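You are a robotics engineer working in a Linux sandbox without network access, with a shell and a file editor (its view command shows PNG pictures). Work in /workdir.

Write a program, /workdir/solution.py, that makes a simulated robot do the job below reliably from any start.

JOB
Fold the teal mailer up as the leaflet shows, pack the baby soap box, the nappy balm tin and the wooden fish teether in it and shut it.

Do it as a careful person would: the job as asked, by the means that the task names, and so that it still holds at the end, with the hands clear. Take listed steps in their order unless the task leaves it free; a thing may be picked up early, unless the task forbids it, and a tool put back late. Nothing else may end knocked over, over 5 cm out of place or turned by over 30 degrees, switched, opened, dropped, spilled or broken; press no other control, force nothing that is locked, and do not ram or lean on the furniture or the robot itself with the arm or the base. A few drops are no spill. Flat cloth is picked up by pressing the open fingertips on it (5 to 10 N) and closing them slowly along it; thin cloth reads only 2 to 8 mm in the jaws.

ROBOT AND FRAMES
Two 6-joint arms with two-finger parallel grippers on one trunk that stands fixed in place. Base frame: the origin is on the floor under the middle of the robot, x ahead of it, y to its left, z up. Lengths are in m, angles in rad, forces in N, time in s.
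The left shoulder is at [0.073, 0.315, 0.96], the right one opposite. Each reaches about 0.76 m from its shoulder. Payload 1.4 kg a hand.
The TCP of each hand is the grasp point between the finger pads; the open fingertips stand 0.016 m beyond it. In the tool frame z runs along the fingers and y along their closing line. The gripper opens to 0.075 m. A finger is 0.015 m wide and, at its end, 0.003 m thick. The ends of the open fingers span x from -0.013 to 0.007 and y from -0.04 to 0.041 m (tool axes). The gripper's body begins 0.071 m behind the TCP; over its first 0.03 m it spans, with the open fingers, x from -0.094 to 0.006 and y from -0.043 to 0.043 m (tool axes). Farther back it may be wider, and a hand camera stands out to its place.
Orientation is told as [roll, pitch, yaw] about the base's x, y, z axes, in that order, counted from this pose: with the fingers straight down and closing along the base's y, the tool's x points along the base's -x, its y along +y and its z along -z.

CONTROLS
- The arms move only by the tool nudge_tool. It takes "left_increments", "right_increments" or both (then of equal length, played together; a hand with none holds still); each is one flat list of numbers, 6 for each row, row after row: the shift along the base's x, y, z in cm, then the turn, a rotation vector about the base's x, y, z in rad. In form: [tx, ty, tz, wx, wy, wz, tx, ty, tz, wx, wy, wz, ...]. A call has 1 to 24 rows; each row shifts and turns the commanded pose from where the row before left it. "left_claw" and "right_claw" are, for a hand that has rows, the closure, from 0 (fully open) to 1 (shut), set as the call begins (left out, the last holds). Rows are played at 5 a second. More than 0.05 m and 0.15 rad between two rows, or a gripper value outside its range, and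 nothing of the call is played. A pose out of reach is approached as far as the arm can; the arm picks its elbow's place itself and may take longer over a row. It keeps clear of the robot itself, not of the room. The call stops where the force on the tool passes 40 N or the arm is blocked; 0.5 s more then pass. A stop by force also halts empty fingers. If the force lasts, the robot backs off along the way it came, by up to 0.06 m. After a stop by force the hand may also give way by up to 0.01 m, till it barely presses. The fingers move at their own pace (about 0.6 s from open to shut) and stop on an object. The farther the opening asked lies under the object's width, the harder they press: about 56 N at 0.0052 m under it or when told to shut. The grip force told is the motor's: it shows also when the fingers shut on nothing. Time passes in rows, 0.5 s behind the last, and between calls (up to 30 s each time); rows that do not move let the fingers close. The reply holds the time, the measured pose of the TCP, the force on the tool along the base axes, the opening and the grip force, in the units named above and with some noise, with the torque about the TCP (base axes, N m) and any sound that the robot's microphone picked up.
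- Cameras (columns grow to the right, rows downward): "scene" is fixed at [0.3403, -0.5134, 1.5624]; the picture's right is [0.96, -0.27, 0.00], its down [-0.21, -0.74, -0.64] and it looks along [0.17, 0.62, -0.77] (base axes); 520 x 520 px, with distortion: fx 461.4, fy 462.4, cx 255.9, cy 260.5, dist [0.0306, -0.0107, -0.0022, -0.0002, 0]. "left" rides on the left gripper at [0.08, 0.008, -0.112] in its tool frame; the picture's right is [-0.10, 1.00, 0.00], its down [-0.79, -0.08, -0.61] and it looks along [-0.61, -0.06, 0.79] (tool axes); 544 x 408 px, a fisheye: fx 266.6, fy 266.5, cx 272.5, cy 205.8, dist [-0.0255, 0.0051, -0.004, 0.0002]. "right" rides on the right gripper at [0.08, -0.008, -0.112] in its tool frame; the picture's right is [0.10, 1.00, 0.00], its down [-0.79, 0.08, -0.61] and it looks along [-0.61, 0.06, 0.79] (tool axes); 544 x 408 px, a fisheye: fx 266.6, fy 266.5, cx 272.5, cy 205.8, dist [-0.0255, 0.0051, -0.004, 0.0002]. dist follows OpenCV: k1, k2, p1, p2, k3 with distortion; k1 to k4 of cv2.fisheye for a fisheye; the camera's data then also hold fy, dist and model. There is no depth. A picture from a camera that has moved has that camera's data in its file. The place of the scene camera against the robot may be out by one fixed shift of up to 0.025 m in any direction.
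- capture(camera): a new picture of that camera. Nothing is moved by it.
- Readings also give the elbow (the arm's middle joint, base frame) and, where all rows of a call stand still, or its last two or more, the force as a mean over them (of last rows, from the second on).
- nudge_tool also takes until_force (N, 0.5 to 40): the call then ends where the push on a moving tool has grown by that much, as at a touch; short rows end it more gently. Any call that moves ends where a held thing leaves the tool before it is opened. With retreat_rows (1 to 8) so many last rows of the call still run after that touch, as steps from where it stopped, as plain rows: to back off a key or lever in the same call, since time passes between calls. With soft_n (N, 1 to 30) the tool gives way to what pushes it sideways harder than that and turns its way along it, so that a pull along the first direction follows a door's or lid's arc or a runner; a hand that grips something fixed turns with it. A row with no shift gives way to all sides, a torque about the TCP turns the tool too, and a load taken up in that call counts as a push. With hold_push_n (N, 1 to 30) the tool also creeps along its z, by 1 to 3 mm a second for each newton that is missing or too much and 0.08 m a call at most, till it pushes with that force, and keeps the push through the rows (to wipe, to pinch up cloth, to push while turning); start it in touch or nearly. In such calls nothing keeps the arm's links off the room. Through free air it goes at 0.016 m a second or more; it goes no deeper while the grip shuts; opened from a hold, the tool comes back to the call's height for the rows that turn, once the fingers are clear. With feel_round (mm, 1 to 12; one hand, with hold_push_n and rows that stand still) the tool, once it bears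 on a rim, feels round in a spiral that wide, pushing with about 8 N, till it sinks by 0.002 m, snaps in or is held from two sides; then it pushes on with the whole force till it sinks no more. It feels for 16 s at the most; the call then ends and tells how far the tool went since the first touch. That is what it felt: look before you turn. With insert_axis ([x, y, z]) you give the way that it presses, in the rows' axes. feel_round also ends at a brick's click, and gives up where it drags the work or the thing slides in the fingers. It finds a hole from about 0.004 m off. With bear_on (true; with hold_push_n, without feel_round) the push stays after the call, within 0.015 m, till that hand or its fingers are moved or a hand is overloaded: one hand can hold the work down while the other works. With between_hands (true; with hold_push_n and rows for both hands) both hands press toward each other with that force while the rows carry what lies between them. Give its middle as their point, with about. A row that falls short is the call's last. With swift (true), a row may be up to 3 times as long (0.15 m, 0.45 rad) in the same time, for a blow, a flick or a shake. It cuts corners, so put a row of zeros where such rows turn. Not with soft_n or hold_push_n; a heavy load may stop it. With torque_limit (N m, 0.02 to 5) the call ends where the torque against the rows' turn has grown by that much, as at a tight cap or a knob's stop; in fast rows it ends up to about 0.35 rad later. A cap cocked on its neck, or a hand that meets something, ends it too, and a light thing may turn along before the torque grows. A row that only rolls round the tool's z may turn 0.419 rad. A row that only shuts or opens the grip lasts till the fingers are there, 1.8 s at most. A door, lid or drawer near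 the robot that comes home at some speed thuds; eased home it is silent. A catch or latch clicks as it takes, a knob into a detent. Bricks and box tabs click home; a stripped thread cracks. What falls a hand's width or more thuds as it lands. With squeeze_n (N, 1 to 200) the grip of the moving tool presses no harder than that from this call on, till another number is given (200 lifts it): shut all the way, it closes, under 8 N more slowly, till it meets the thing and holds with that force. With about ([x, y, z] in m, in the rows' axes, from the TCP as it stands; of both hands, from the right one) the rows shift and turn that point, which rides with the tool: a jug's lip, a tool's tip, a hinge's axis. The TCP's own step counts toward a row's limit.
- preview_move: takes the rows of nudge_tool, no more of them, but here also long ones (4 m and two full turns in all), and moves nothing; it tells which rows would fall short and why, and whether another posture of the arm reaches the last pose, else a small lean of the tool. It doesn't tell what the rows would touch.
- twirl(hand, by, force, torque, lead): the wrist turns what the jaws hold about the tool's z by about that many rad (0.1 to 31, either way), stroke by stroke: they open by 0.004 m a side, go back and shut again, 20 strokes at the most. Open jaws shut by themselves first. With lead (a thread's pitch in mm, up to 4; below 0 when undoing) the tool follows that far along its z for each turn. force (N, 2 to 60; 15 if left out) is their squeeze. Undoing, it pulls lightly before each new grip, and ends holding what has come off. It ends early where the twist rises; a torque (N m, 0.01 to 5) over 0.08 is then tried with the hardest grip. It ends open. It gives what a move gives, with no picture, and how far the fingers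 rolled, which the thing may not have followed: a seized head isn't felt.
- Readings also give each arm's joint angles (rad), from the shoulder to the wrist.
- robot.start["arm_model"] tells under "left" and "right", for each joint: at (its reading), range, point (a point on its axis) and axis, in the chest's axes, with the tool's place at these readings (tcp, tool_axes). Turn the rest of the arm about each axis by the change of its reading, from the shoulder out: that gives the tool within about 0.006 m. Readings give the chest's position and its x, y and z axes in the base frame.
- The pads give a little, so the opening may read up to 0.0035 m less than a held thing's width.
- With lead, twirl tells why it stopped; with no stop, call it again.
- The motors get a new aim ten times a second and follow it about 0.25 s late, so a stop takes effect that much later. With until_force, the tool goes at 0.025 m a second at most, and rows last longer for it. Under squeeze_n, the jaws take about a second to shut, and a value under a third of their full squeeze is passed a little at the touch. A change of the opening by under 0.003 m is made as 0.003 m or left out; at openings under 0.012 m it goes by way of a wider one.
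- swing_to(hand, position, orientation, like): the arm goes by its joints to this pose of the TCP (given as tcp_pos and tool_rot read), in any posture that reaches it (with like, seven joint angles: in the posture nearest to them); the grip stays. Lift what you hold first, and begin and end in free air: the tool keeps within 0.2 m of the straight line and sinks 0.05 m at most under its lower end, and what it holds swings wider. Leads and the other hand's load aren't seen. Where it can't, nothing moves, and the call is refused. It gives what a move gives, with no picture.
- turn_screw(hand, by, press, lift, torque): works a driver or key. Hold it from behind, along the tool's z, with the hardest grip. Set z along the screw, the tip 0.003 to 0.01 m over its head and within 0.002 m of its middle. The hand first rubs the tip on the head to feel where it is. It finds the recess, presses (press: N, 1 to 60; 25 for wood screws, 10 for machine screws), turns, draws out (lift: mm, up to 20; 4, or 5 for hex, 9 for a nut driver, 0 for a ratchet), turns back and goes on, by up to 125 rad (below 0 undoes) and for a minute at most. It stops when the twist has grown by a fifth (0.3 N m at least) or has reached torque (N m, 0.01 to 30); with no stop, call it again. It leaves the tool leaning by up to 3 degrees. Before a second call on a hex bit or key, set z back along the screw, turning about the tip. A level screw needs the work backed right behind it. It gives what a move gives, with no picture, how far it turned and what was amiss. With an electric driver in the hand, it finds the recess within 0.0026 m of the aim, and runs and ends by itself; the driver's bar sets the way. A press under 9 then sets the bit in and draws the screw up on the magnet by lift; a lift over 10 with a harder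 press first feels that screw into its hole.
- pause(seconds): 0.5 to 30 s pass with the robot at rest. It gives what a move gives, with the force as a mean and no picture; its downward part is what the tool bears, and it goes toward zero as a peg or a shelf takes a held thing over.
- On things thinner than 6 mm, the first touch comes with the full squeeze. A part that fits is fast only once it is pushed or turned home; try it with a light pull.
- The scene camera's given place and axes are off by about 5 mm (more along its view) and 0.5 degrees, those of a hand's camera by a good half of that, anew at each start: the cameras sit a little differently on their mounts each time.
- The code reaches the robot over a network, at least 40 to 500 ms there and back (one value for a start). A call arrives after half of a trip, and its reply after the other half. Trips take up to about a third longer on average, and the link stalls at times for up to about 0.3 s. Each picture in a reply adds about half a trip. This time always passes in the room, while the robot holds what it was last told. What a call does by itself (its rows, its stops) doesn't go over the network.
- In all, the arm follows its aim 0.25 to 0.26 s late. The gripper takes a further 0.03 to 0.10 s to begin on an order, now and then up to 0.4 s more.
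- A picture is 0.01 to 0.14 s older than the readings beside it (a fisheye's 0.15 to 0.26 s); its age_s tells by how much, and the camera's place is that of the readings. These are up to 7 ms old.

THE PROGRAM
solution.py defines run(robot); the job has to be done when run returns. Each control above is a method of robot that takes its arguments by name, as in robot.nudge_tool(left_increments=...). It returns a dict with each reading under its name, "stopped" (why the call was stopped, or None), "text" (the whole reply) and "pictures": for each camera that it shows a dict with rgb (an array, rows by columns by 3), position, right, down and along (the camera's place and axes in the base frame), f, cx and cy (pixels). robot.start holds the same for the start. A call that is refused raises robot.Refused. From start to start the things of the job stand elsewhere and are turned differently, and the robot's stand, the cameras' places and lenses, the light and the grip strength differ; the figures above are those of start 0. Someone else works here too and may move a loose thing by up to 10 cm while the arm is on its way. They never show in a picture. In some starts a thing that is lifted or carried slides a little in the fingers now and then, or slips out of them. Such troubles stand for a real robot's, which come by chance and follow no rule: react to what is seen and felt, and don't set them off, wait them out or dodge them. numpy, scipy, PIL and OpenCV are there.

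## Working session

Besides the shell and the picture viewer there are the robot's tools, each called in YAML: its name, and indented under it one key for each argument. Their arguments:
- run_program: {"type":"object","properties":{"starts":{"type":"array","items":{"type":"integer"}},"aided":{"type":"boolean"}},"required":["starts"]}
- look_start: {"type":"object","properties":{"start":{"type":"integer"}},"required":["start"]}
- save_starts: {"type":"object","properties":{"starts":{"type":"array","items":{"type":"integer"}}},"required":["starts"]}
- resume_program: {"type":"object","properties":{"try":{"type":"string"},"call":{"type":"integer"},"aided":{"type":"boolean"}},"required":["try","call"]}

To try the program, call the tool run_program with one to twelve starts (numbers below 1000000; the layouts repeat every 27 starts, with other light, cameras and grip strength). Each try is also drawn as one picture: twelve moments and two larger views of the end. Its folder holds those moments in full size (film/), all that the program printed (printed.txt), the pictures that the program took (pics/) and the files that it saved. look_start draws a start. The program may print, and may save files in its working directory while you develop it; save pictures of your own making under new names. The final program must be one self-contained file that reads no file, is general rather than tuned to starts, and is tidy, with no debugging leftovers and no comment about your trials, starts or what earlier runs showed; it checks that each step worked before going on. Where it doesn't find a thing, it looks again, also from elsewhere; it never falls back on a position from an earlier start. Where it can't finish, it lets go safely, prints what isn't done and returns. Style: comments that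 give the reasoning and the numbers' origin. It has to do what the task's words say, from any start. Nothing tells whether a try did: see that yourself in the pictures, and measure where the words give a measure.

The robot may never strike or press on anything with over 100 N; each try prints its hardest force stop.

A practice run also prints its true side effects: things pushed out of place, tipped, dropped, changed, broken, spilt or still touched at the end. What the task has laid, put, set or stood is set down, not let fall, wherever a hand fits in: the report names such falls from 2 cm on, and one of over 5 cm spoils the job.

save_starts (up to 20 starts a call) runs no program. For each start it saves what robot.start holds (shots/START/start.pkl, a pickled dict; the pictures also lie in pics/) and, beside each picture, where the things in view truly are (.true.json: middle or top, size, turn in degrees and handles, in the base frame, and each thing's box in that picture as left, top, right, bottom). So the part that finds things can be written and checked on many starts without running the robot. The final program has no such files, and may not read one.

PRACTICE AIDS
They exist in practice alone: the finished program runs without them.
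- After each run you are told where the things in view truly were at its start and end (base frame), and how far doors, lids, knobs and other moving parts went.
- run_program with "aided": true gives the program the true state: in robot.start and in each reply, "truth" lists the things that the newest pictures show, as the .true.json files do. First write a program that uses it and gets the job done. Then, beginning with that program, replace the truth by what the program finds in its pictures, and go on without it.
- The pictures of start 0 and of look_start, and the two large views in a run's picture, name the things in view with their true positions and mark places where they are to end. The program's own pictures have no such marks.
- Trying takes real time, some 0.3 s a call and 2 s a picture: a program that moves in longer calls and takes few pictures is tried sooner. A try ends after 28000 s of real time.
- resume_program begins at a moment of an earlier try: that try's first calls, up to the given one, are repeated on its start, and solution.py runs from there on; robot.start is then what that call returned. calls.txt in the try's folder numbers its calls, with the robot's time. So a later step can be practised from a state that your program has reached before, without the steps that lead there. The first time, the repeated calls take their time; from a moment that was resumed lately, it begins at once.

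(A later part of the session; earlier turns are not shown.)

```bash
cd /workdir; cat tools/mo.py; cat tools/steps.py; cat solution.py
```

```text
"""motion layer, second version: poses in the box frame in mm, z = 0 on the table"""
from dev import *
HZ=1.4
def Rx(a): return rod((1,0,0),np.radians(a))
def Ry(a): return rod((0,1,0),np.radians(a))
def Rz(a): return rod((0,0,1),np.radians(a))
def att(cam,back=0,side=0): return Rz(cam)@Rx(-side)@Ry(back)@np.diag([1.,-1,-1])
def at(tip,R,off=0):
    """frame at the finger tip; off: shift of that tip from the hand's middle along tool y"""
    return T(R,np.array(tip,float)-R[:,1]*off)
MIR=np.diag([-1.,1,1,1]); FLY=np.diag([1.,-1,1,1])
def mirror(M): return MIR@M@FLY
def panel(n,ang):
    F=frames({k:np.radians(v) for k,v in ang.items()})[n]; return T(F[:3,:3],F[:3,3]*1000+[0,0,HZ])
TIPT=np.array([.002,0,.0165])
KP=np.array([300,400,350,16,15,11.]); FLEX=np.array([.001,.0011,.0011,.005,.005,.005])
class Hand:
    def __init__(s,job,name,st):
        s.job=job; s.name=name; s.arm=Arm(st,name); s.cal=calib9()[name]; s.bias=np.zeros(3); s.op=1000*job.r[name+'_opening']; s.reset()
    def reset(s):
        s.cmd=pose_of(s.job.r,s.name); s.q=q_of(s.job.r,s.name); s.goal=s.now(); s.f=np.zeros(3)
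    def now(s):
        a=s.arm; M=pose_of(s.job.r,s.name); q,_=a.ik(M,q_of(s.job.r,s.name)); A,pts,axs,_=a.fk(q,True); F=s.job.Mb[:3,:3]@s.force()
        load=np.cross(axs,app(A,TIPT)-pts)@F*np.clip(np.linalg.norm(F)/3-1,0,1)
        W=inv(s.job.Mb)@a.fk(q+dq_of(a,s.cal,q)+FLEX*load)
        return T(W[:3,:3],1000*app(W,TIPT))
    def tip(s): return s.now()[:3,3]
    def force(s): return s.job.Mb[:3,:3].T@np.array(s.job.r.get(s.name+'_mean force',s.job.r[s.name+'_wrist_force']))
    def command(s,M,f):
        a=s.arm; W=s.job.Mb@T(M[:3,:3],M[:3,3]/1000); t=W[:3,3].copy(); W[:3,3]-=W[:3,:3]@TIPT
        qt,e=a.solve(W)
        if e<-.1: print('  unreachable',s.name,np.round(M[:3,3]),np.round(qt,2),round(e,3)); raise Abort()
        s.q=q=qt
        for _ in range(2): q=qt-dq_of(a,s.cal,q)
        A,pts,axs,_=a.fk(q,True); C=a.fk(q+np.cross(axs,t-pts)@(s.job.Mb[:3,:3]@f)*(1/KP+FLEX)); C[:3,3]-=s.bias
        return C
    def rows(s,keys,step):
        out=[]
        for k in keys:
            M,f=k if isinstance(k,tuple) else (k,(0,0,0)); f=np.array(f,float); A=s.goal
            n=int(max(1,np.ceil(np.linalg.norm(M[:3,3]-A[:3,3])/step),np.ceil(np.linalg.norm(lg(M[:3,:3]@A[:3,:3].T))/min(.12,step*.012)),np.ceil(np.linalg.norm(f-s.f)/5)))
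            out+=[s.command(interp(A,M,(i+1)/n),s.f+(f-s.f)*(i+1)/n) for i in range(n)]; s.goal=M; s.f=f
        return out
    def move(s,*keys,step=10,op=None,**kw): return s.job.play({s:s.rows(keys,step)},{s:op},**kw)
    def travel(s,*keys,op=None):
        s.move(*keys,step=35,op=op); e=pose_of(s.job.r,s.name)[:3,3]-s.cmd[:3,3]; s.bias+=.3*(e-s.bias)
    def world(s,M): W=s.job.Mb@T(M[:3,:3],M[:3,3]/1000); W[:3,3]-=W[:3,:3]@TIPT; return W
    def reach(s,*Ms):
        out=[]
        for M in Ms:
            W=s.world(M); P=app(W,[[.08,0,-.112],[-.044,0,-.19],[-.09,0,-.08]]); out+=[s.arm.solve(W)[1],8*np.maximum(P[:,0]-.19,P[:,2]-.92).min()]
        return min(out)
    def fly(s,M,op=None):
        q0=s.arm.solve(s.world(s.goal))[0]; q1=s.arm.solve(s.world(M))[0]; n=int(np.abs(q1-q0).max()/.3)+1; keys=[]; z=min(s.goal[2,3],M[2,3])
        for i in range(1,n):
            W=inv(s.job.Mb)@s.arm.fk(q0+(q1-q0)*i/n); K=T(W[:3,:3],1000*app(W,TIPT)); K[2,3]=max(K[2,3],z); keys.append(K)
        s.travel(*keys,M,op=op)
    def swing(s,M):
        C=s.command(M,np.zeros(3)); C[:3,3]+=s.bias; s.bias*=0
        s.job.call('swing_to',hand=s.name,position=[float(x) for x in C[:3,3]],orientation=[float(x) for x in to_rpy(C[:3,:3])]); s.cmd=C; s.goal=M; s.f=np.zeros(3); s.job.keep()
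        print('  swing',np.round(1000*(pose_of(s.job.r,s.name)-C)[:3,3],1))
    def grip(s,op,**kw): return s.job.play({s:[s.cmd]},{s:op},**kw)
    def touch(s,M,n,deep=14):
        """down on to M in small steps, then press with n; returns the contact as measured"""
        s.move(shift(M,0,0,5),step=10); f0=min(2,s.force()[2])
        for d in np.arange(2,-deep,-2.5):
            s.move(shift(M,0,0,d))
            if s.force()[2]>max(7,f0+6): break
        P=T(M[:3,:3],s.tip()); s.goal=P; s.f=-s.force(); s.move((P,(0,0,-n)))
        print('  touch',np.round(P[:3,3],1),np.round(s.tip(),1),np.round(s.force())); return P
    def give(s):
        A,pts,axs,_=s.arm.fk(s.q,True); Jm=np.cross(axs,app(A,TIPT)-pts)@s.job.Mb[:3,:3]
        return 1000*Jm.T@(Jm*(1/KP+FLEX)[:,None])
    def follow(s,M,f,step=8,gain=.8,top=14):
        s.move((M,f),step=step); e=M[:3,3]-s.tip(); f=f+gain*np.linalg.solve(s.give()+1.0*np.eye(3),e)
        s.e=e; return f*min(1,top/np.linalg.norm(f))
    def preview(s,*Ms):
        q=s.q; A=s.cmd; rows=[]
        for M in Ms:
            B=s.command(M,np.zeros(3)); rows+=list(100*(B[:3,3]-A[:3,3]))+list(lg(B[:3,:3]@A[:3,:3].T)); A=B
        out=np.round(s.q,1); s.q=q
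        return out,s.job.robot.preview_move(**{s.name+'_increments':[float(x) for x in rows]})['text']
    def back(s,d,step=12,op=None):
        M=s.goal; s.move(T(M[:3,:3],M[:3,3]-M[:3,2]*d),step=step,op=op)
def shift(M,*d): return T(M[:3,:3],M[:3,3]+d)
class Job:
    def __init__(s,robot,start=9):
        st=pickle.load(open('/workdir/shots/%d/start.pkl'%start,'rb')); s.robot=robot; s.r=robot.start; s.log=[]; s.trace=[]; s.ang={k:0. for k in HINGES}; s.n=0
        s.Mb=None; s.truth(s.r); s.Mb=T(rz(-np.pi/2),(.38,0,.74)) if s.Mb is None else s.Mb; s.L=Hand(s,'left',st); s.R=Hand(s,'right',st)
        if s.r['time_s']>0:
            me=np.r_[s.r['time_s']/2000,s.r['left_tcp_pos'],s.r['right_tcp_pos']]
            d,f=min((np.linalg.norm(np.array([float(x) for x in f[:-4].split('_')])/[2000,1,1,1,1,1,1]-me),f) for f in os.listdir('/workdir/v/states')); print('state',f,round(d,4),s.r['time_s'])
            if d<.003:
                s.Mb,ang,hs=pickle.load(open('/workdir/v/states/'+f,'rb')); s.ang={**ang,**s.seen}; s.Mnow=getattr(s,'Mnow',s.Mb)
                for h,d in zip((s.L,s.R),hs): h.__dict__.update(d)
            else: print('NO STATE')
    def key(s): return '/workdir/v/states/%.1f_%s.pkl'%(s.r['time_s'],'_'.join('%.4f'%x for x in list(s.r['left_tcp_pos'])+list(s.r['right_tcp_pos'])))
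    def keep(s): pickle.dump((s.Mb,s.ang,[{k:getattr(h,k) for k in('cmd','q','goal','f','bias','op')} for h in(s.L,s.R)]),open(s.key(),'wb'))
    def truth(s,r):
        Mb,ang=true_state(r.get('truth')); s.ang.update(ang); s.seen=ang
        if Mb is not None:
            Mb[2,3]=.74; s.Mnow=Mb
            if s.Mb is None: s.Mb=Mb
    def sync(s):
        D=inv(s.Mnow)@s.Mb; D[:3,3]*=1000; s.Mb=s.Mnow
        for h in (s.L,s.R): h.goal=D@h.goal
    def call(s,f,**a):
        s.r=getattr(s.robot,f)(**a); s.n+=1; s.truth(s.r)
        extra=[l for l in s.r['text'].split('\n') if not l.startswith(('time_s','left_','right_','chest','left joints','right joints','stops so far'))]
        if extra: print('  !',extra)
        return extra
    def play(s,paths,ops={},**kw):
        import re
        W={}
        for h,p in paths.items():
            rows=[]; A=h.cmd
            for B in p:
                m=int(max(1,np.ceil(np.linalg.norm((B-A)[:3,3])/.03),np.ceil(np.linalg.norm(lg(B[:3,:3]@A[:3,:3].T))/.125))); rows+=[interp(A,B,(i+1)/m) for i in range(m)]; A=B
            W[h]=rows
        n=max(len(r) for r in W.values()); k=0
        while k<n:
            a={}; e=min(n,k+24)
            for h,rows in W.items():
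                inc=[]
                for i in range(k,e):
                    A=h.cmd; B=h.cmd=rows[min(i,len(rows)-1)]; d=np.r_[100*(B-A)[:3,3],lg(B[:3,:3]@A[:3,:3].T)]
                    inc+=[float(x) for x in d]
                a[h.name+'_increments']=inc
                if ops.get(h) is not None: a[h.name+'_claw']=1-ops[h]/75; h.op=ops[h]
            extra=s.call('nudge_tool',**a,**kw); k0=k; k=e
            if s.r['stopped'] and 'held thing left' in s.r['text']:
                k=k0+int(re.search(r'stopped in row (\d+)',s.r['text']).group(1))-1
                for h in (s.L,s.R):
                    W.setdefault(h,[h.cmd]*(k+1))
                    h.cmd=pose_of(s.r,h.name); B=W[h][min(k,len(W[h])-1)]
                    if np.linalg.norm((B-h.cmd)[:3,3])>.045 or np.linalg.norm(lg(B[:3,:3]@h.cmd[:3,:3].T))>.14: W[h].insert(k,interp(h.cmd,B,.5))
                n=max(len(r) for r in W.values())
            elif s.r['stopped'] or any('short' in l for l in extra):
                for h in (s.L,s.R): h.reset()
                raise Abort()
        s.keep(); s.trace+=[(h.name,h.cmd,h.f.copy(),{k:v for k,v in s.r.items() if k.startswith(h.name)}) for h in paths]
    def true_tip(s,h):
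        s.call('pause',seconds=.5); s.snap(h.name); p=s.log[-1]['pic']; x=h.cal; M=pose_of(s.r,h.name); X=inv(M)@cam_pose(p)@T(rv(x[3:6]),x[:3])
        N=h.now(); W=s.Mb@T(N[:3,:3],N[:3,3]/1000-N[:3,:3]@TIPT); Mb=shift(s.Mnow,0,0,.0014)
        C,r,ok,H,m,P=fit_cam(with_pose(p,W@X),Mb,(14,10,6,4,3,2)); return np.round(1000*app(inv(s.Mb)@C@inv(X),TIPT),1),int(ok.sum())
    def snap(s,c,tag=''):
        r=s.robot.capture(camera=c); s.n+=1; s.truth(r)
        s.log.append(dict(tag=tag,cam=c,pic=r['pictures'][c],r={k:v for k,v in s.r.items() if k not in('pictures','text')},truth=r.get('truth'),ang=dict(s.ang),Mb=s.Mnow))
    def say(s,tag,h=None,keys=''):
        d=inv(s.Mb)@s.Mnow
        print('#%d'%s.n,tag,*([np.round(h.tip()).astype(int),'F',np.round(h.force()).astype(int)] if h else []),' '.join('%s=%s'%(k,round(s.seen[k]) if k in s.seen else '?') for k in keys.split()),'box',np.round(1000*d[:2,3]).astype(int),round(np.degrees(np.arctan2(d[1,0],d[0,0]))))
def guarded(f):
    def run(robot):
        j=Job(robot)
        try: f(j,j.L,j.R)
        except Abort:
            import traceback; print('ABORT at',[(os.path.basename(x.filename),x.lineno) for x in traceback.extract_tb(sys.exc_info()[2]) if 'solution' in x.filename or 'steps' in x.filename])
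            for c in ('scene','left','right'): j.snap(c,'abort')
        print('calls',j.n,{k:round(v) for k,v in j.ang.items() if abs(v)>1})
        pickle.dump(j.log,open('log.pkl','wb')); pickle.dump(j.trace,open('trace.pkl','wb'))
    return run
from mo import *
def park(h):
    M=at((230,-60,170),att(-70,15,10)); h.travel(M if h.name=='right' else mirror(M))
def frame(u,v,az): return T(Rz(az),(u,v,0))
def scoop(j,h,F,length,rise,R,n=10,keys=''):
    """F: frame on the hinge, x towards the free edge, z up; the edge is rubbed upward"""
    def P(a,r,z=0): a=np.radians(a); return T(F[:3,:3]@R,app(F,[r*np.cos(a),0,r*np.sin(a)+z]))
    def f(a,n): a=np.radians(a); return F[:3,:3]@[-n*np.cos(a),0,-n*np.sin(a)]
    h.travel(P(0,length+9,40),op=0); z=h.touch(P(0,length+9),3)[2,3]
    h.move((P(0,length-2,z),f(0,3)+[0,0,-3]),step=3); j.say('edge',h); r=(inv(F)@h.now())[0,3]
    h.goal=P(0,r,z); h.move((P(0,r,z),f(0,n)+[0,0,-2])); j.say('loaded',h)
    h.move(*[(P(a,r,z),f(a,n)) for a in np.linspace(0,rise,6)[1:]],step=3); j.say('lifted',h,keys)
    h.move(P(rise,r+10,z),step=6); h.move(P(rise,r+14,z+20))
def polar(F,a,r,R,y=0): a=np.radians(a); return T(F[:3,:3]@R,app(F,[r*np.cos(a),y,r*np.sin(a)]))
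def tilt(phi): return T(p=(0,54,0))@T(Rx(-phi))@T(p=(0,-54,0))
def PF(F,lean=30,u=45,r=36): return panel('F',dict(F=F))@at((u,-54-r,0),att(0,lean,-90))
def WG(B,lid,w,back,d=20): return panel('wR',dict(B=B,lid=lid,wR=w))@at((92.3+d+12,168,0),att(-90,back,90))@T(p=(0,0,12))
def rebase(j,Mb):
    j.Mnow=Mb; j.sync()
def place(x,y,yaw): return T(rz(np.radians(yaw)),(x,y,.74))
def sd(h,M): return M if h.name=='right' else mirror(M)
def EF(a,F=90,r=36,z=22,off=-4): return at(app(panel('eFR',dict(F=F,eFR=a)),(99.8+r,-54-z,off)),att(-90,np.interp(a,[0,165],[25,-5]),45))
def EB(a,B=90,r=36,z=22,off=-4):
    k=[0,45,90,135,165]; return at(app(panel('eBR',dict(B=B,eBR=a)),(99.8+r,54+z,off)),att(-90,np.interp(a,k,[0,10,25,40,45]),np.interp(a,k,[48,46,40,25,20])))
def CH(o,t,i,side,op=0,s=38,v=-10,back=15,off=-3):
    """inner finger's tip on the inner wall's outer face, s from its hinge"""
    p=app(panel('iR',dict(oR=o,tR=t,iR=i)),(168.1+s,v,off)); R=att(-90,back,side)
    return T(R,p+R[:,1]*np.sign(R[0,1])*op/2)
def ST(u,z,v=-10,back=20,side=0): return at((u,v,z),att(-90,back,side))
def ears(j,h,B=78):
    S=lambda M: sd(h,M); s=h.name[0].upper(); K='F B eF%s eB%s'%(s,s)
    h.travel(S(shift(EF(-25),20,0,70)),op=0); h.move(S(EF(-25)),step=15)
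    h.move(*[S(EF(x)) for x in np.linspace(0,172,9)],step=10); j.snap('scene'); j.say('front',h,K)
    h.move(S(EF(130)),S(EF(100)),S(EF(75)),S(shift(EF(70),20,0,60)),step=15); j.snap('scene'); j.sync()
    h.travel(S(at((180,40,80),att(-90,5,45))),S(shift(EB(-45,B,z=26,r=36),40,15,30))); h.move(S(EB(-45,B,z=26,r=36)),step=15); j.snap(h.name); j.say('at',h,K)
    h.move(*[S(EB(x,B+4)) for x in np.linspace(-25,172,11)],step=10); j.snap('scene'); j.say('back',h,K)
    h.move(S(EB(130,B)),S(EB(100,B)),S(EB(70,B)),step=15); j.snap('scene'); j.say('off',h,K)
def upright(j,h):
    S=lambda M: sd(h,M); A=att(-90,0,60)
    h.move(S(at((135,45,40),A)),S(at((135,85,40),A)),S(at((85,83,45),A)),step=15); h.move(S(at((85,62,46),A)),(S(at((85,58,46),A)),(0,-3,0)),step=6); j.snap('scene'); j.say('push',h,'F B lid')
    h.move(S(at((85,64,46),A)),step=2); j.snap('scene'); j.say('ease',h,'F B lid'); h.move(S(at((85,74,45),A)),step=2); j.snap('scene'); j.say('ease',h,'F B lid'); h.move(S(at((140,78,55),A)),step=15); j.snap('scene'); j.say('up',h,'F B lid')
def chain(j,h,g):
    S=lambda M: sd(h,M); s=h.name[0].upper(); K='F B eF{0} eB{0} o{0} t{0} i{0}'.format(s); sg=1 if s=='R' else -1
    G=T(g.goal[:3,:3],g.tip()); g.goal=G; Hd=lambda ph: T(p=(-sg*105,0,0))@T(Ry(-sg*ph))@T(p=(sg*105,0,0))@G
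    h.travel(S(at((250,-10,70),att(-90,10,45)))); h.move(S(at((242,-10,7),att(-90,10,45))))
    g.move((Hd(4),(0,0,-10)),(Hd(8),(0,0,-10))); j.snap('scene'); j.snap(h.name,'rolled'); j.say('rolled',g,K); print([ (t['centre'],t['tilt']) for t in j.log[-1]['truth'] if t['name']=='teal mailer'])
    h.move(S(at((208,-10,7),att(-90,10,45))),S(at((208,-10,17),att(-90,10,45)))); g.move((Hd(4),(0,0,-10)),(Hd(0),(0,0,-20))); j.snap('scene'); j.say('flat',g,K); j.sync()
    h.move(S(CH(25,0,0,45)),S(CH(40,0,0,40))); j.snap('scene'); j.say('40',h,K)
    h.move(S(CH(55,0,0,30,44)),op=44,step=7)
    h.move(S(CH(75,0,0,25,44)),S(CH(92,0,0,20,44))); j.snap('scene'); j.say('90',h,K)
    def see(tag): j.snap('scene'); j.say(tag,h,K)
    h.move(S(CH(92,0,0,30,44,8)))
    h.move(S(CH(92,30,0,25,44,8)),S(CH(92,60,3,15,44,8)),S(CH(90,90,8,5,44,8)),S(CH(90,130,10,0,44,8)),step=3); see('t')
    h.move(S(CH(90,115,20,0,44,20)),S(CH(90,100,40,0,44,34)),step=5); see('s34')
    finish(j,h)
def finish(j,h):
    S=lambda M: sd(h,M); s=h.name[0].upper(); K='F B eF{0} eB{0} o{0} t{0} i{0}'.format(s); sg=1 if s=='R' else -1
    def see(tag): j.snap('scene'); j.say(tag,h,K)
    h.move(S(ST(83,22))); h.move(S(ST(91,20)),op=27,step=4); see('27')
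    for u,op in ((96,17),(100,10)):
        h.move(S(ST(u,20)),op=op,step=4)
    see('10'); print(j.r[h.name+'_opening']); p=h.tip(); j.snap(h.name,'squeezed')
    h.grip(26); see('open'); h.move(at(p+[0,0,64],att(-90,20,0)),step=20); h.grip(2); see('up')
    P=h.touch(at((p[0]-sg*1,0,64),att(-90,10,0)),12); see('12')
    h.move((P,(0,0,-22))); see('22'); h.move(shift(P,0,0,30)); see('off')
def swap(j,h,g):
    """h takes the front wall from g"""
    g.grip(24); g.back(50); park(g); j.snap('scene'); j.sync()
    G=lambda r: sd(h,PF(88,r=r)); h.travel(G(95),op=30); h.move(G(36)); h.grip(0); print(j.r[h.name+'_opening']); h.touch(G(36),10); j.snap('scene'); j.say('held',h,'F B'); j.sync()
def front(j,L,R,pv=85,B=80):
    K='B lid wR F'
    R.travel(at((190,-30,190),att(0,25,-20)),op=64); j.snap('scene'); j.sync(); j.say('free',R,K)
    def D(phi): return T(p=(0,pv,0))@T(Rx(-phi))@T(p=(0,-pv,0))
    A=att(180,15,45); A2=att(180,25,20)
    def lidp(phi,off,A,lid=-27): return T(A,(D(phi)@panel('lid',dict(B=B,lid=lid))@[0,190,off,1])[:3])
    L.move(shift(L.goal,0,0,12)); L.travel(at((0,10,90),A),lidp(0,45,A)); L.move(*[lidp(p,3,interp(T(A),T(A2),p/45)[:3,:3]) for p in (0,10,20,30,45)],step=8); j.snap('scene','tip'); j.say('tipped',L,K)
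    print([ (t['centre'],t['tilt']) for t in j.log[-1]['truth'] if t['name']=='teal mailer'])
    G=lambda k: D(45)@PF(0,30,45,32+k)
    R.travel(G(60)); j.snap('right','prefork'); R.move(G(0)); j.snap('right','fork'); R.grip(0); print(j.r['right_opening']); j.snap('scene','pinch'); j.say('pinch',R,K)
    if j.r['right_opening']<.001: raise Abort()
    L.back(50); L.travel(at((-200,30,200),att(200,20,20)))
    rebase(j,place(.41,0,-90)); H=lambda phi,F,z=0,r=36: shift(tilt(phi)@PF(F,r=r),0,0,z)
    R.move(H(45,0,25),H(35,25,20),H(22,55,12),H(8,80,8),H(0,90,12)); j.snap('scene','F'); j.say('F',R,K)
    P=R.touch(H(0,90),8); r=P[2,3]-1.4; print('r',r)
    R.move((H(0,105,r=r),(0,2,-8)),(H(0,118,r=r),(0,4,-8)),step=6); j.say('over',R,K)
    R.move((H(0,90,r=r),(0,0,-10))); j.snap('scene','held'); j.snap('left','held'); j.say('held',R,K+' eBR eBL')
def settle(h,n):
    h.goal=h.now(); h.f=-h.force(); f=n; p=h.tip()
    for k in range(5):
        M=T(h.goal[:3,:3],np.r_[p[:2],h.tip()[2]]); h.move((M,(0,0,-f))); print('  settle',np.round(h.tip()),np.round(h.force()))
        e=n-h.force()[2]
        if abs(e)<3: break
        f=np.clip(f+.6*e,n-8,n+10)
def item(j,name):
    j.snap('scene')
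    for l in j.log[::-1]:
        for t in l['truth']:
            if t['name']==name: return 1000*app(inv(j.Mb),t['centre']),t['yaw']-np.degrees(np.arctan2(j.Mb[1,0],j.Mb[0,0]))
    j.snap('left'); j.snap('right'); return item(j,name)
def pack(j,h,name,u,az=-90,lean=28):
    h.travel(shift(h.goal,0,0,max(0,110-h.goal[2,3])))
    for k in range(2):
        p,a=item(j,name); p[2]=5
        b,lean=max([(b,l) for l in (28,0) for b in (range(0,360,15) if 'tin' in name else (a,a+180))],key=lambda x:min(.3+x[1]/1000,h.reach(at(p,att(*x)),at(p+[0,0,100],att(*x)))))
        G=at(p,att(b,lean)); print(name,np.round(p),round(b),h.reach(G)); h.fly(shift(G,0,0,70),op=75); j.snap(h.name,'item')
    h.move(G,step=15); h.grip(0,squeeze_n=20); print(j.r[h.name+'_opening']); w=1000*j.r[h.name+'_opening']
    h.travel(shift(G,0,0,100))
    if lean<18:
        p=np.array([-230 if h.name=='left' else 230,-10,5]); G=at(p,att(az,lean)); h.fly(shift(G,0,0,80)); h.move(G,step=15); h.grip(w+14); lean=28; G=at(p,att(az,lean)); h.move(G); h.grip(0); h.travel(shift(G,0,0,100))
    D=at((u,3,10),att(az,lean)); h.fly(sd(h,at((240,-40,110),att(az,lean)))); h.travel(shift(D,0,-30,100)); j.snap(h.name,'over'); j.sync(); h.move(shift(D,0,0,70)); h.move(D,step=15); j.say('down',h); h.grip(w+12,squeeze_n=200); h.move(shift(D,0,0,60),shift(D,0,-30,100),step=20); j.snap(h.name,'placed'); print(item(j,name))
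def LF(lid): return panel('lid',dict(B=89,lid=lid))@T(p=(0,111.9,0))
def LP(lid,u,s,n,back=60,skew=0): return LF(lid)@at((u,s,n),Ry(-skew)@att(0,back,90))
def WS(w,op,lid=8,d=38,s=58,back=62,skew=0):
    a=np.radians(w); M=LP(lid,92.3+d*np.cos(a)+3*np.sin(a),s,d*np.sin(a)-3*np.cos(a),back,skew); y=M[:3,1]*np.sign(M[:3,1]@LF(lid)[:3,2])
    return shift(M,*(-y*op/2))
def TK(t,lid=8,u=20,a=40):
    return at(app(panel('tuck',dict(B=89,lid=lid,tuck=t)),(u,216.6+a,-3)),att(-90,np.interp(t,[0,60,130],[15,20,45]),15))
def wallhold(j,h,n=14):
    M=sd(h,at((100,-22,61),att(-90,10,35))); h.fly(shift(M,0,0,40),op=0); h.touch(M,n)
def wing(j,h,pinch):
    S=lambda M: sd(h,M); K='lid wL wR tuck'
    h.fly(S(WS(-14,50,d=80)),op=50); h.move(S(WS(-28,50,d=40))); j.snap(h.name,'wing0'); j.say('behind',h,K)
    h.move(*[S(WS(w,50)) for w in (0,25,50,75,100)]); j.snap('scene'); j.say('w100',h,K)
    h.move(S(WS(125,50)),S(WS(145,50))); j.snap('scene'); j.say('w145',h,K)
    h.move(S(LP(8,66,54,6,62)),op=16,step=5); j.snap('scene'); j.say('op16',h,K)
    if pinch: h.move(S(LP(8,76,52,2,62))); h.grip(0); print(j.r[h.name+'_opening']); j.snap('scene'); j.say('pinch',h,K)
def unwing(j,h):
    S=lambda M: sd(h,M); h.move(S(LP(8,84,56,14,62)),op=44); h.move(S(LP(8,125,70,20,62)),S(LP(8,170,100,30,62))); j.snap('scene'); j.say('free',h,'lid wL wR tuck')
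def AP(lid,op,back=25,side=0,u=25,s=78):
    """rear finger's tip on the lid's back, s from its hinge"""
    R=att(0,back,side); y=R[:,1]*np.sign(R[1,1]); return T(R,app(LF(lid),(u,s,-3))-y*op/2)
import sys; sys.path.insert(0,'/workdir/tools')
from steps import *
@guarded
def run(j,L,R):
    j.snap('scene'); j.sync(); K='lid wL wR tuck'
    def see(tag,h=R): j.snap('scene'); j.say(tag,h,K)
    R.travel(shift(R.goal,0,0,70),op=0); R.fly(shift(TK(-30),0,0,45)); R.move(TK(-30,a=44))
    def N(t,n): return panel('tuck',dict(B=89,lid=8,tuck=t))[:3,2]*n
    R.move(*[(TK(t,a=44),N(t,5)) for t in (0,20,40,60)],step=6); see('60')
    R.move(*[(TK(t,a=42),N(t,4)) for t in (80,100,115,130)],step=6); see('130')
    R.move(TK(100),TK(70),shift(TK(50),0,-10,25)); see('off'); R.travel(at((120,-30,220),att(0,25,0)))
    unwing(j,L); j.sync(); A=att(180,10,50)
    L.fly(at((-60,-40,135),A),op=0); L.move(at((-60,20,115),A)); see('in',L)
    for u in (-100,-110): L.move(at((u,20,115),A)); see('hook',L)
    L.move(at((-75,15,115),A),at((-70,-40,130),A)); see('out',L)
    wallhold(j,L); see('hold'); j.sync()
    R.fly(shift(AP(-14,70),0,0,70),op=70); R.move(AP(-14,70)); see('straddle'); j.snap('right')
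    for lid in (10,25,40,50): R.move(AP(lid,70,s=np.interp(lid,[10,50],[78,68]))); see('l%d'%lid)
    j.snap('right','l50'); j.snap('left','l50')
```

```bash
cd /workdir; cat tools/box.py tools/dev.py tools/flat.py tools/cam.py tools/mont.py
```

```text
from base import *
from cam import *
TH=0.0028
def _panels():
    P={}
    def add(n,parent,pivot,axis,pts,free):
        P[n]=dict(parent=parent,pivot=np.r_[np.array(pivot)/1000,0],axis=np.array(axis,float),pts=np.array(pts)/1000,free=free)
    def sym(r): return r+[(-u,v) for u,v in r[::-1]]
    add('base',None,(0,0),(1,0,0),sym([(103.3,-54),(103.3,54)]),[])
    add('F','base',(0,-54),(-1,0,0),[(11.5,-112.6),(99.8,-112.6),(99.8,-54),(-99.8,-54),(-99.8,-112.6),(-11.5,-112.6)],[0,4])
    add('B','base',(0,54),(1,0,0),sym([(99.8,54),(99.8,111.9)]),[])
    add('lid','B',(0,111.9),(1,0,0),sym([(92.3,111.9),(92.3,216.6)]),[])
    add('tuck','lid',(0,216.6),(1,0,0),sym([(88.5,216.6),(86.5,254),(82,264),(72,269.7)]),[0,1,2,3,4,5,6])
    for s,n in ((1,'R'),(-1,'L')):
        def side(name,parent,u,pts,free):
            add(name+n,parent,(s*u,0),(0,-s,0),[(s*a,b) for a,b in pts],free)
        ear=[(99.8,57),(146,57),(150.3,61),(150.3,94.3),(126.3,109.1),(99.8,110.6)]
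        side('eF','F',99.8,[(a,-b) for a,b in ear],[0,2,3,4])
        side('eB','B',99.8,ear,[0,2,3,4])
        side('o','base',103.3,[(103.3,-56.1),(161.4,-56.1),(161.4,56.1),(103.3,56.1)],[0,2])
        side('t','o'+n,161.4,[(161.4,-52),(168.1,-52),(168.1,52),(161.4,52)],[])
        side('i','t'+n,168.1,[(168.1,-52.1),(224.9,-49.1),(224.9,49.1),(168.1,52.1)],[0,1,2])
        side('w','lid',92.3,[(92.3,113.5),(100,115),(110,120),(122,131),(133,145.3),(141,159),(141,194),(92.3,210.2)],[1,2,3,4,5,6])
    return P
PAN=_panels(); HINGES=[n for n in PAN if n!='base']
def frames(ang):
    F={}
    for n,p in PAN.items():
        if p['parent'] is None: F[n]=np.eye(4); continue
        R=rod(p['axis'],ang.get(n,0.)); F[n]=F[p['parent']]@T(R,p['pivot']-R@p['pivot'])
    return F
def tealness(rgb):
    f=cv2.GaussianBlur(rgb.astype(np.float32),(0,0),0.7)
    return ((f[...,1]+f[...,2])/2-f[...,0])/(f.mean(-1)+12)
def cam_pose(p): return T(Rot.from_matrix(np.c_[p['right'],p['down'],p['along']]).as_matrix(),p['position'])
def with_pose(p,M):
    q=dict(p); q.update(position=M[:3,3],right=M[:3,0],down=M[:3,1],along=M[:3,2]); return q
def draw(p,Mbox,ang,im=None,s=2):
    im=cv2.resize(p['rgb'],None,fx=s,fy=s,interpolation=cv2.INTER_CUBIC) if im is None else im
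    for n,F in frames(ang).items():
        q=PAN[n]['pts']; t=np.linspace(0,1,8)[:,None,None]
        e=(q*(1-t)+np.roll(q,-1,0)*t).transpose(1,0,2).reshape(-1,2)
        uv=project(p,app(Mbox@F,np.c_[e,np.zeros(len(e))]))
        cv2.polylines(im,[np.int32(((uv+.5)*s-.5)*16)],True,(255,60,0),1,cv2.LINE_AA,4)
    return im
from flat import *
from scipy.optimize import least_squares
def grav(arm,q):
    M,pts,axs,fr=arm.fk(q,True)
    com=[(1,(pts[1]+pts[2])/2,1.4),(2,(pts[2]+pts[3])/2,1.0),(3,pts[4],.45),(4,pts[5],.4),(5,app(M,[-.044,0,-.085]),.6)]
    return np.array([sum(axs[i]@np.cross(c-pts[i],[0,0,-9.8*m]) for k,c,m in com if k>=i) for i in range(6)])
def dq_of(arm,x,q): return x[6:12]+x[12:18]*grav(arm,q)+x[18:24]*(q-arm.at)
def calib9():
    if os.path.exists('/workdir/v/cal9.pkl'): return pickle.load(open('/workdir/v/cal9.pkl','rb'))
    D=pickle.load(open('/workdir/v/c4.pkl','rb')); st=pickle.load(open('/workdir/shots/9/start.pkl','rb')); out={}
    for h,rows in D.items():
        arm=Arm(st,h)
        def res(x):
            o=[]
            for q,g,d,C,X,_,_n in rows:
                A=arm.fk(q+dq_of(arm,x,q))@X@T(rv(x[3:6]),x[:3])@inv(X); B=C@inv(X)
                o.append(np.r_[1000*(A-B)[:3,3],150*lg(A[:3,:3]@B[:3,:3].T)])
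            return np.r_[np.ravel(o),x[:3]/.003,x[3:6]/.006,x[6:12]/.05,x[12:]/.02]
        out[h]=least_squares(res,np.zeros(24),loss='cauchy').x
    pickle.dump(out,open('/workdir/v/cal9.pkl','wb')); return out
SH={'front wall':'F','back wall':'B','lid':'lid','tuck flap':'tuck'}
for a,b in (('right','R'),('left','L')):
    for k,v in (('front ear','eF'),('back ear','eB'),('outer wall','o'),('wall top','t'),('inner wall','i'),('lid wing','w')): SH[a+' '+k]=v+b
def true_state(tr):
    ang={}; piv={}; Mb=None
    for t in tr or []:
        n=t['name'][12:]
        if t['name']=='teal mailer': Mb=T(rz(np.radians(t['yaw'])),t['centre']); tilt=t['tilt']
        if n in SH: ang[SH[n]]=t['now']; piv[SH[n]]=np.array(t['pivot'])
    if Mb is not None and tilt<2:
        F=frames({k:np.radians(v) for k,v in ang.items()}); A=[[0,0,0]];B=[Mb[:3,3]]
        for k in ('F','B','oL','oR'):
            if k in piv: A.append(PAN[k]['pivot']); B.append(piv[k])
        if len(A)>3:
            A=np.array(A,float)[:,:2];B=np.array(B)[:,:2]; a=(A-A.mean(0))@[1,1j]; c=(B-B.mean(0))@[1,1j]
            R=rz(np.angle((c*a.conj()).sum())); Mb=T(R,np.r_[B.mean(0)-R[:2,:2]@A.mean(0),.7415])
    return Mb,ang
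KP=np.array([200,160,170,17,16,9.])
TIP=np.array([0,0,.0165])
class Dev(Bot):
    def __init__(s,robot,start=9):
        st=pickle.load(open('/workdir/shots/%d/start.pkl'%start,'rb')); super().__init__(robot,st)
        s.cal=calib9(); s.ang={}; s.tp={'left':TIP,'right':TIP}; s.upd()
        if s.r['time_s']>0:
            pass
    def upd(s,r=None):
        Mb,ang=true_state((r or s.r).get('truth')); s.ang.update(ang); s.seen=ang
        if Mb is not None: s.Mnow=Mb
        if not hasattr(s,'Mb'): s.Mb=getattr(s,'Mnow',None)
    def sync(s): s.upd(); s.Mb=s.Mnow
    def true(s,h,M=None):
        a=s.arm[h]; M=s.pose(h) if M is None else M; q,_=a.ik(M,q_of(s.r,h)); return a.fk(q+dq_of(a,s.cal[h],q))
    def read(s,h,Mt):
        a=s.arm[h]; qt,e=s.solve(h,Mt); q=qt
        for _ in range(3): q=qt-dq_of(a,s.cal[h],q)
        return a.fk(q)@inv(a.fk(qt))@Mt
    def P(s,h,p,R):
        R=s.Mb[:3,:3]@R; t=app(s.Mb,np.array(p[:3])/1000.); t[2]=.74+p[2]/1000
        M=s.read(h,T(R,t-R@s.tp[h]))
        if len(p)>3:
            a=s.arm[h]; q,_=s.solve(h,M); A,pts,axs,_=a.fk(q,True)
            M=a.fk(q+np.cross(axs,t-pts)@(s.Mb[:3,:3]@np.array(p[3:],float))/KP)@inv(A)@M
        return M
    def tip(s,h):
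        t=app(s.true(h),s.tp[h]); p=app(inv(s.Mnow),t); p[2]=t[2]-.74; return np.round(p*1000,1)
    def to(s,h,ps,R,step=.01,claw=None,**kw):
        ps=ps if isinstance(ps,list) else [ps]
        r=s.go(h,[s.P(h,p,R) for p in ps],step=step,claw=claw,**kw); s.upd(); return r
    def hop(s,h,p,R,claw=None):
        r=s.fly(h,s.P(h,p,R),claw); s.upd(); return r
    def say(s,tag,h,keys):
        s.upd(); d=inv(s.Mb)@s.Mnow
        print(tag,s.tip(h),'F',np.round(s.Mb[:3,:3].T@s.force(h)).astype(int),' '.join('%s=%s'%(k,round(s.seen[k]) if k in s.seen else '?') for k in keys.split()),'box',np.round(1000*d[:2,3]).astype(int),round(np.degrees(np.arctan2(d[1,0],d[0,0]))))
    def snap(s,c,tag=''):
        p=super().snap(c,tag); s.r['truth']=s.log[-1]['truth']; s.upd(); return p
def lean(az,tilt,xdir):
    """tool z leans by tilt (deg) towards the azimuth az (deg, box frame); xdir: azimuth of tool x"""
    a,t,x=np.radians([az,tilt,xdir]); return rv(np.array([np.sin(a),-np.cos(a),0])*t)@tool([0,0,-1],[np.cos(x),np.sin(x),0])
def _look(s,h,tag=''):
    """flat blank only: true tool pose from the hand's picture"""
    s.r.update(s.robot.pause(seconds=.5)); p=s.snap(h,tag); x=s.cal[h]; M=s.pose(h); X=inv(M)@cam_pose(p)@T(rv(x[3:6]),x[:3])
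    C,r,ok,H,m,P=fit_cam(with_pose(p,s.true(h)@X),s.Mnow,(10,6,4,3,2)); Mt=C@inv(X)
    t=app(Mt,TIP); q=app(inv(s.Mnow),t); q[2]=t[2]-.74
    return np.round(q*1000,1)
Dev.look=_look
def _touch(s,h,p,R,deep=7):
    """down on to the table at p; returns the table's z in the model's terms"""
    s.to(h,[(p[0],p[1],8),(p[0],p[1],-4,0,0,-2)],R,step=.006); return s.tip(h)[2]
Dev.touch=_touch
def guarded(f):
    def run(robot):
        b=Dev(robot)
        try: f(b,robot)
        except Abort:
            import traceback; print('ABORT at line',[x.lineno for x in traceback.extract_tb(sys.exc_info()[2]) if 'solution' in x.filename])
            for c in ('scene','left','right'): b.snap(c,'abort')
        b.save()
        if hasattr(robot,'_n'): print('calls',robot._n)
    return run
def _bear(s,h,n,rows=8):
    s.r=s.robot.nudge_tool(**{h+'_increments':[0.]*6*rows},hold_push_n=n,bear_on=True)
    print('bear',np.round(s.force(h)),s.tip(h),[l for l in s.r['text'].split('\n') if not l.startswith(('time_s','left_','right_','chest','left joints','right joints','stops so far'))])
    s.cmd[h]=s.pose(h)
Dev.bear=_bear
def _F(s,h): return s.Mb[:3,:3].T@s.force(h)
Dev.F=_F
def _press(s,h,p,R,n):
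    s.to(h,[(p[0],p[1],12),(p[0],p[1],1,0,0,-n/2)],R,step=.006); f=n/2
    for _ in range(3):
        e=n-s.F(h)[2]
        if abs(e)<3: break
        f+=e*.8; s.to(h,(p[0],p[1],1,0,0,-f),R,step=.006)
    print('press',s.tip(h),np.round(s.F(h)))
Dev.press=_press
def _finger(s,h,R,op):
    s.tp[h]=TIP+np.array([-.001,-np.sign(R[2,1])*(op/2+1.5)/1000 if op else 0,0]); return 1-op/75
Dev.finger=_finger
def ori(az,tilt,xdir):
    """the hand's body lies towards azimuth az (deg, box frame) from the tip"""
    return lean(az+180,tilt,xdir)
from box import *
from scipy.ndimage import map_coordinates
def flat_samples(step=0.005):
    out=[]
    for n,p in PAN.items():
        q=p['pts']; c=q.mean(0)
        for i in p['free']:
            a,b=q[i],q[(i+1)%len(q)]; L=np.linalg.norm(b-a); t=(b-a)/L; nn=np.array([t[1],-t[0]]); nn*=np.sign(nn@(a-c))
            if n[0]=='e' and i==0: continue
            k=max(1,int(L/step))
            for j in range(k):
                x=a+(b-a)*(j+.5)/k
                if n[0]=='o' and abs(x[0])<.153: continue
                if n[0]=='i' and i==1 and .016<abs(x[1])<.04: continue
                out.append((x,nn,n+str(i)))
    for s in (1,-1):
        for r in (1,-1):
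            for v in (.02,.024,.028,.032,.036):
                out.append((np.array([s*.0949,r*v]),np.array([s,0.]),'sl0')); out.append((np.array([s*.0983,r*v]),np.array([-s,0.]),'sl1'))
            out.append((np.array([s*.097,r*.018]),np.array([0.,r]),'sl2')); out.append((np.array([s*.097,r*.0387]),np.array([0.,-r]),'sl3'))
    return np.array([np.r_[o[0],0] for o in out]),np.array([np.r_[o[1],0] for o in out]),np.array([o[2] for o in out])
SP,SN,SL=flat_samples()
def grip_mask(p,opening):
    m=np.zeros(p['rgb'].shape[:2],np.uint8); return m
def match(p,tl,P,N,rng):
    uv=project(p,P); tg=project(p,P+np.cross([0,0,1.],N)*1e-3)-uv; n=np.c_[tg[:,1],-tg[:,0]]; n/=np.linalg.norm(n,axis=1,keepdims=True)
    n*=np.sign(((project(p,P+N*1e-3)-uv)*n).sum(1))[:,None]
    s=np.arange(-rng-2,rng+2.01,0.5); X=uv[:,None]+s[None,:,None]*n[:,None]
    v=map_coordinates(tl,[X[...,1],X[...,0]],order=1,cval=np.nan)
    g=np.nan_to_num(v[:,:-4]-v[:,4:],nan=0); sm=s[2:-2]
    k=np.clip(np.argmax(g*np.exp(-.5*(sm/rng)**2),1),1,len(sm)-2); i=np.arange(len(P))
    a,b,c=g[i,k-1],g[i,k],g[i,k+1]; d=sm[k]+.5*np.clip(.5*(a-c)/np.minimum(a-2*b+c,-1e-9),-1,1)
    return uv+d[:,None]*n,n,b>0.12
def fit_cam(p,Mbox,rngs=(30,20,14,10,6,4,3,3,2)):
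    tl=tealness(p['rgb']); C=inv(Mbox)@cam_pose(p)
    for rng in rngs:
        P=SP.copy(); P[:,2]=TH/2
        m,n,ok=match(with_pose(p,C),tl,P,SN,rng)
        def res(x): return ((project(with_pose(p,T(rv(x[3:])@C[:3,:3],C[:3,3]+x[:3])),P)-m)*n).sum(1)
        x=np.zeros(6)
        for _ in range(3):
            r=res(x); Jm=np.array([(res(x+1e-5*e)-r)/1e-5 for e in np.eye(6)]).T
            w=ok/(1+(r/(rng/4))**2)**2
            H=Jm.T@(Jm*w[:,None])+np.diag([1e4]*3+[1e2]*3)*rng
            x-=np.linalg.solve(H,Jm.T@(w*r))
        r=res(x); C=T(rv(x[3:])@C[:3,:3],C[:3,3]+x[:3])
    return Mbox@C,r,ok&(abs(r)<1.2),H,m,P
import numpy as np, cv2
def project(p,P):
    P=np.asarray(P,float); d=P-np.asarray(p['position'])
    x=d@np.asarray(p['right']); y=d@np.asarray(p['down']); z=d@np.asarray(p['along'])
    k=p['dist']
    if p['model']=='fisheye':
        r=np.hypot(x,y); th=np.arctan2(r,z); t2=th*th
        s=th*(1+t2*(k[0]+t2*(k[1]+t2*(k[2]+t2*k[3]))))/np.maximum(r,1e-9)
        u,v=x*s,y*s
    else:
        z=np.maximum(z,1e-3);a,b=x/z,y/z; r2=a*a+b*b; g=1+r2*(k[0]+r2*(k[1]+r2*k[4]))
        u=a*g+2*k[2]*a*b+k[3]*(r2+2*a*a); v=b*g+k[2]*(r2+2*b*b)+2*k[3]*a*b
    return np.stack([p['f']*u+p['cx'],p['fy']*v+p['cy']],-1)
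def ray(p,uv):
    uv=np.asarray(uv,float).reshape(-1,1,2)
    K=np.array([[p['f'],0,p['cx']],[0,p['fy'],p['cy']],[0,0,1]])
    if p['model']=='fisheye': n=cv2.fisheye.undistortPoints(uv,K,np.asarray(p['dist'],float))
    else: n=cv2.undistortPoints(uv,K,np.asarray(p['dist'],float))
    n=n.reshape(-1,2)
    d=n[:,:1]*np.asarray(p['right'])+n[:,1:]*np.asarray(p['down'])+np.asarray(p['along'])
    return d/np.linalg.norm(d,axis=1,keepdims=True)
def onplane(p,uv,z):
    d=ray(p,uv); o=np.asarray(p['position']); return o+d*((z-o[2])/d[:,2:])
def ortho(p,o,u,v,w,h,res):
    a,b=np.meshgrid(np.arange(w)*res,np.arange(h)*res)
    P=np.asarray(o)+a[...,None]*np.asarray(u)+b[...,None]*np.asarray(v)
    m=project(p,P).astype(np.float32)
    return cv2.remap(np.ascontiguousarray(p['rgb']),m[...,0],m[...,1],cv2.INTER_CUBIC)
import sys,pickle,numpy as np,cv2
def mont(ims,out,cols=3,labels=None,scale=1.0):
    h=max(i.shape[0] for i in ims); w=max(i.shape[1] for i in ims); rows=(len(ims)+cols-1)//cols
    W=np.zeros((rows*h,cols*w,3),np.uint8)
    for k,im in enumerate(ims):
        y,x=(k//cols)*h,(k%cols)*w; W[y:y+im.shape[0],x:x+im.shape[1]]=im
        if labels: cv2.putText(W,str(labels[k]),(x+4,y+16),0,0.55,(255,255,0),1,cv2.LINE_AA)
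    if scale!=1: W=cv2.resize(W,None,fx=scale,fy=scale,interpolation=cv2.INTER_AREA if scale<1 else cv2.INTER_CUBIC)
    cv2.imwrite(out,W[...,::-1])
if __name__=='__main__':
    import glob
    d=glob.glob('/workdir/runs/%s*'%sys.argv[1])[0]
    L=pickle.load(open(d+'/log.pkl','rb'))
    idx=eval('list(range(len(L)))[%s]'%sys.argv[2]) if ':' in sys.argv[2] else eval('[%s]'%sys.argv[2])
    mont([L[i]['pic']['rgb'] for i in idx],'/workdir/v/a.png',int(sys.argv[3]) if len(sys.argv)>3 else 3,['%d %s'%(i,L[i]['tag']) for i in idx],float(sys.argv[4]) if len(sys.argv)>4 else 1)
```

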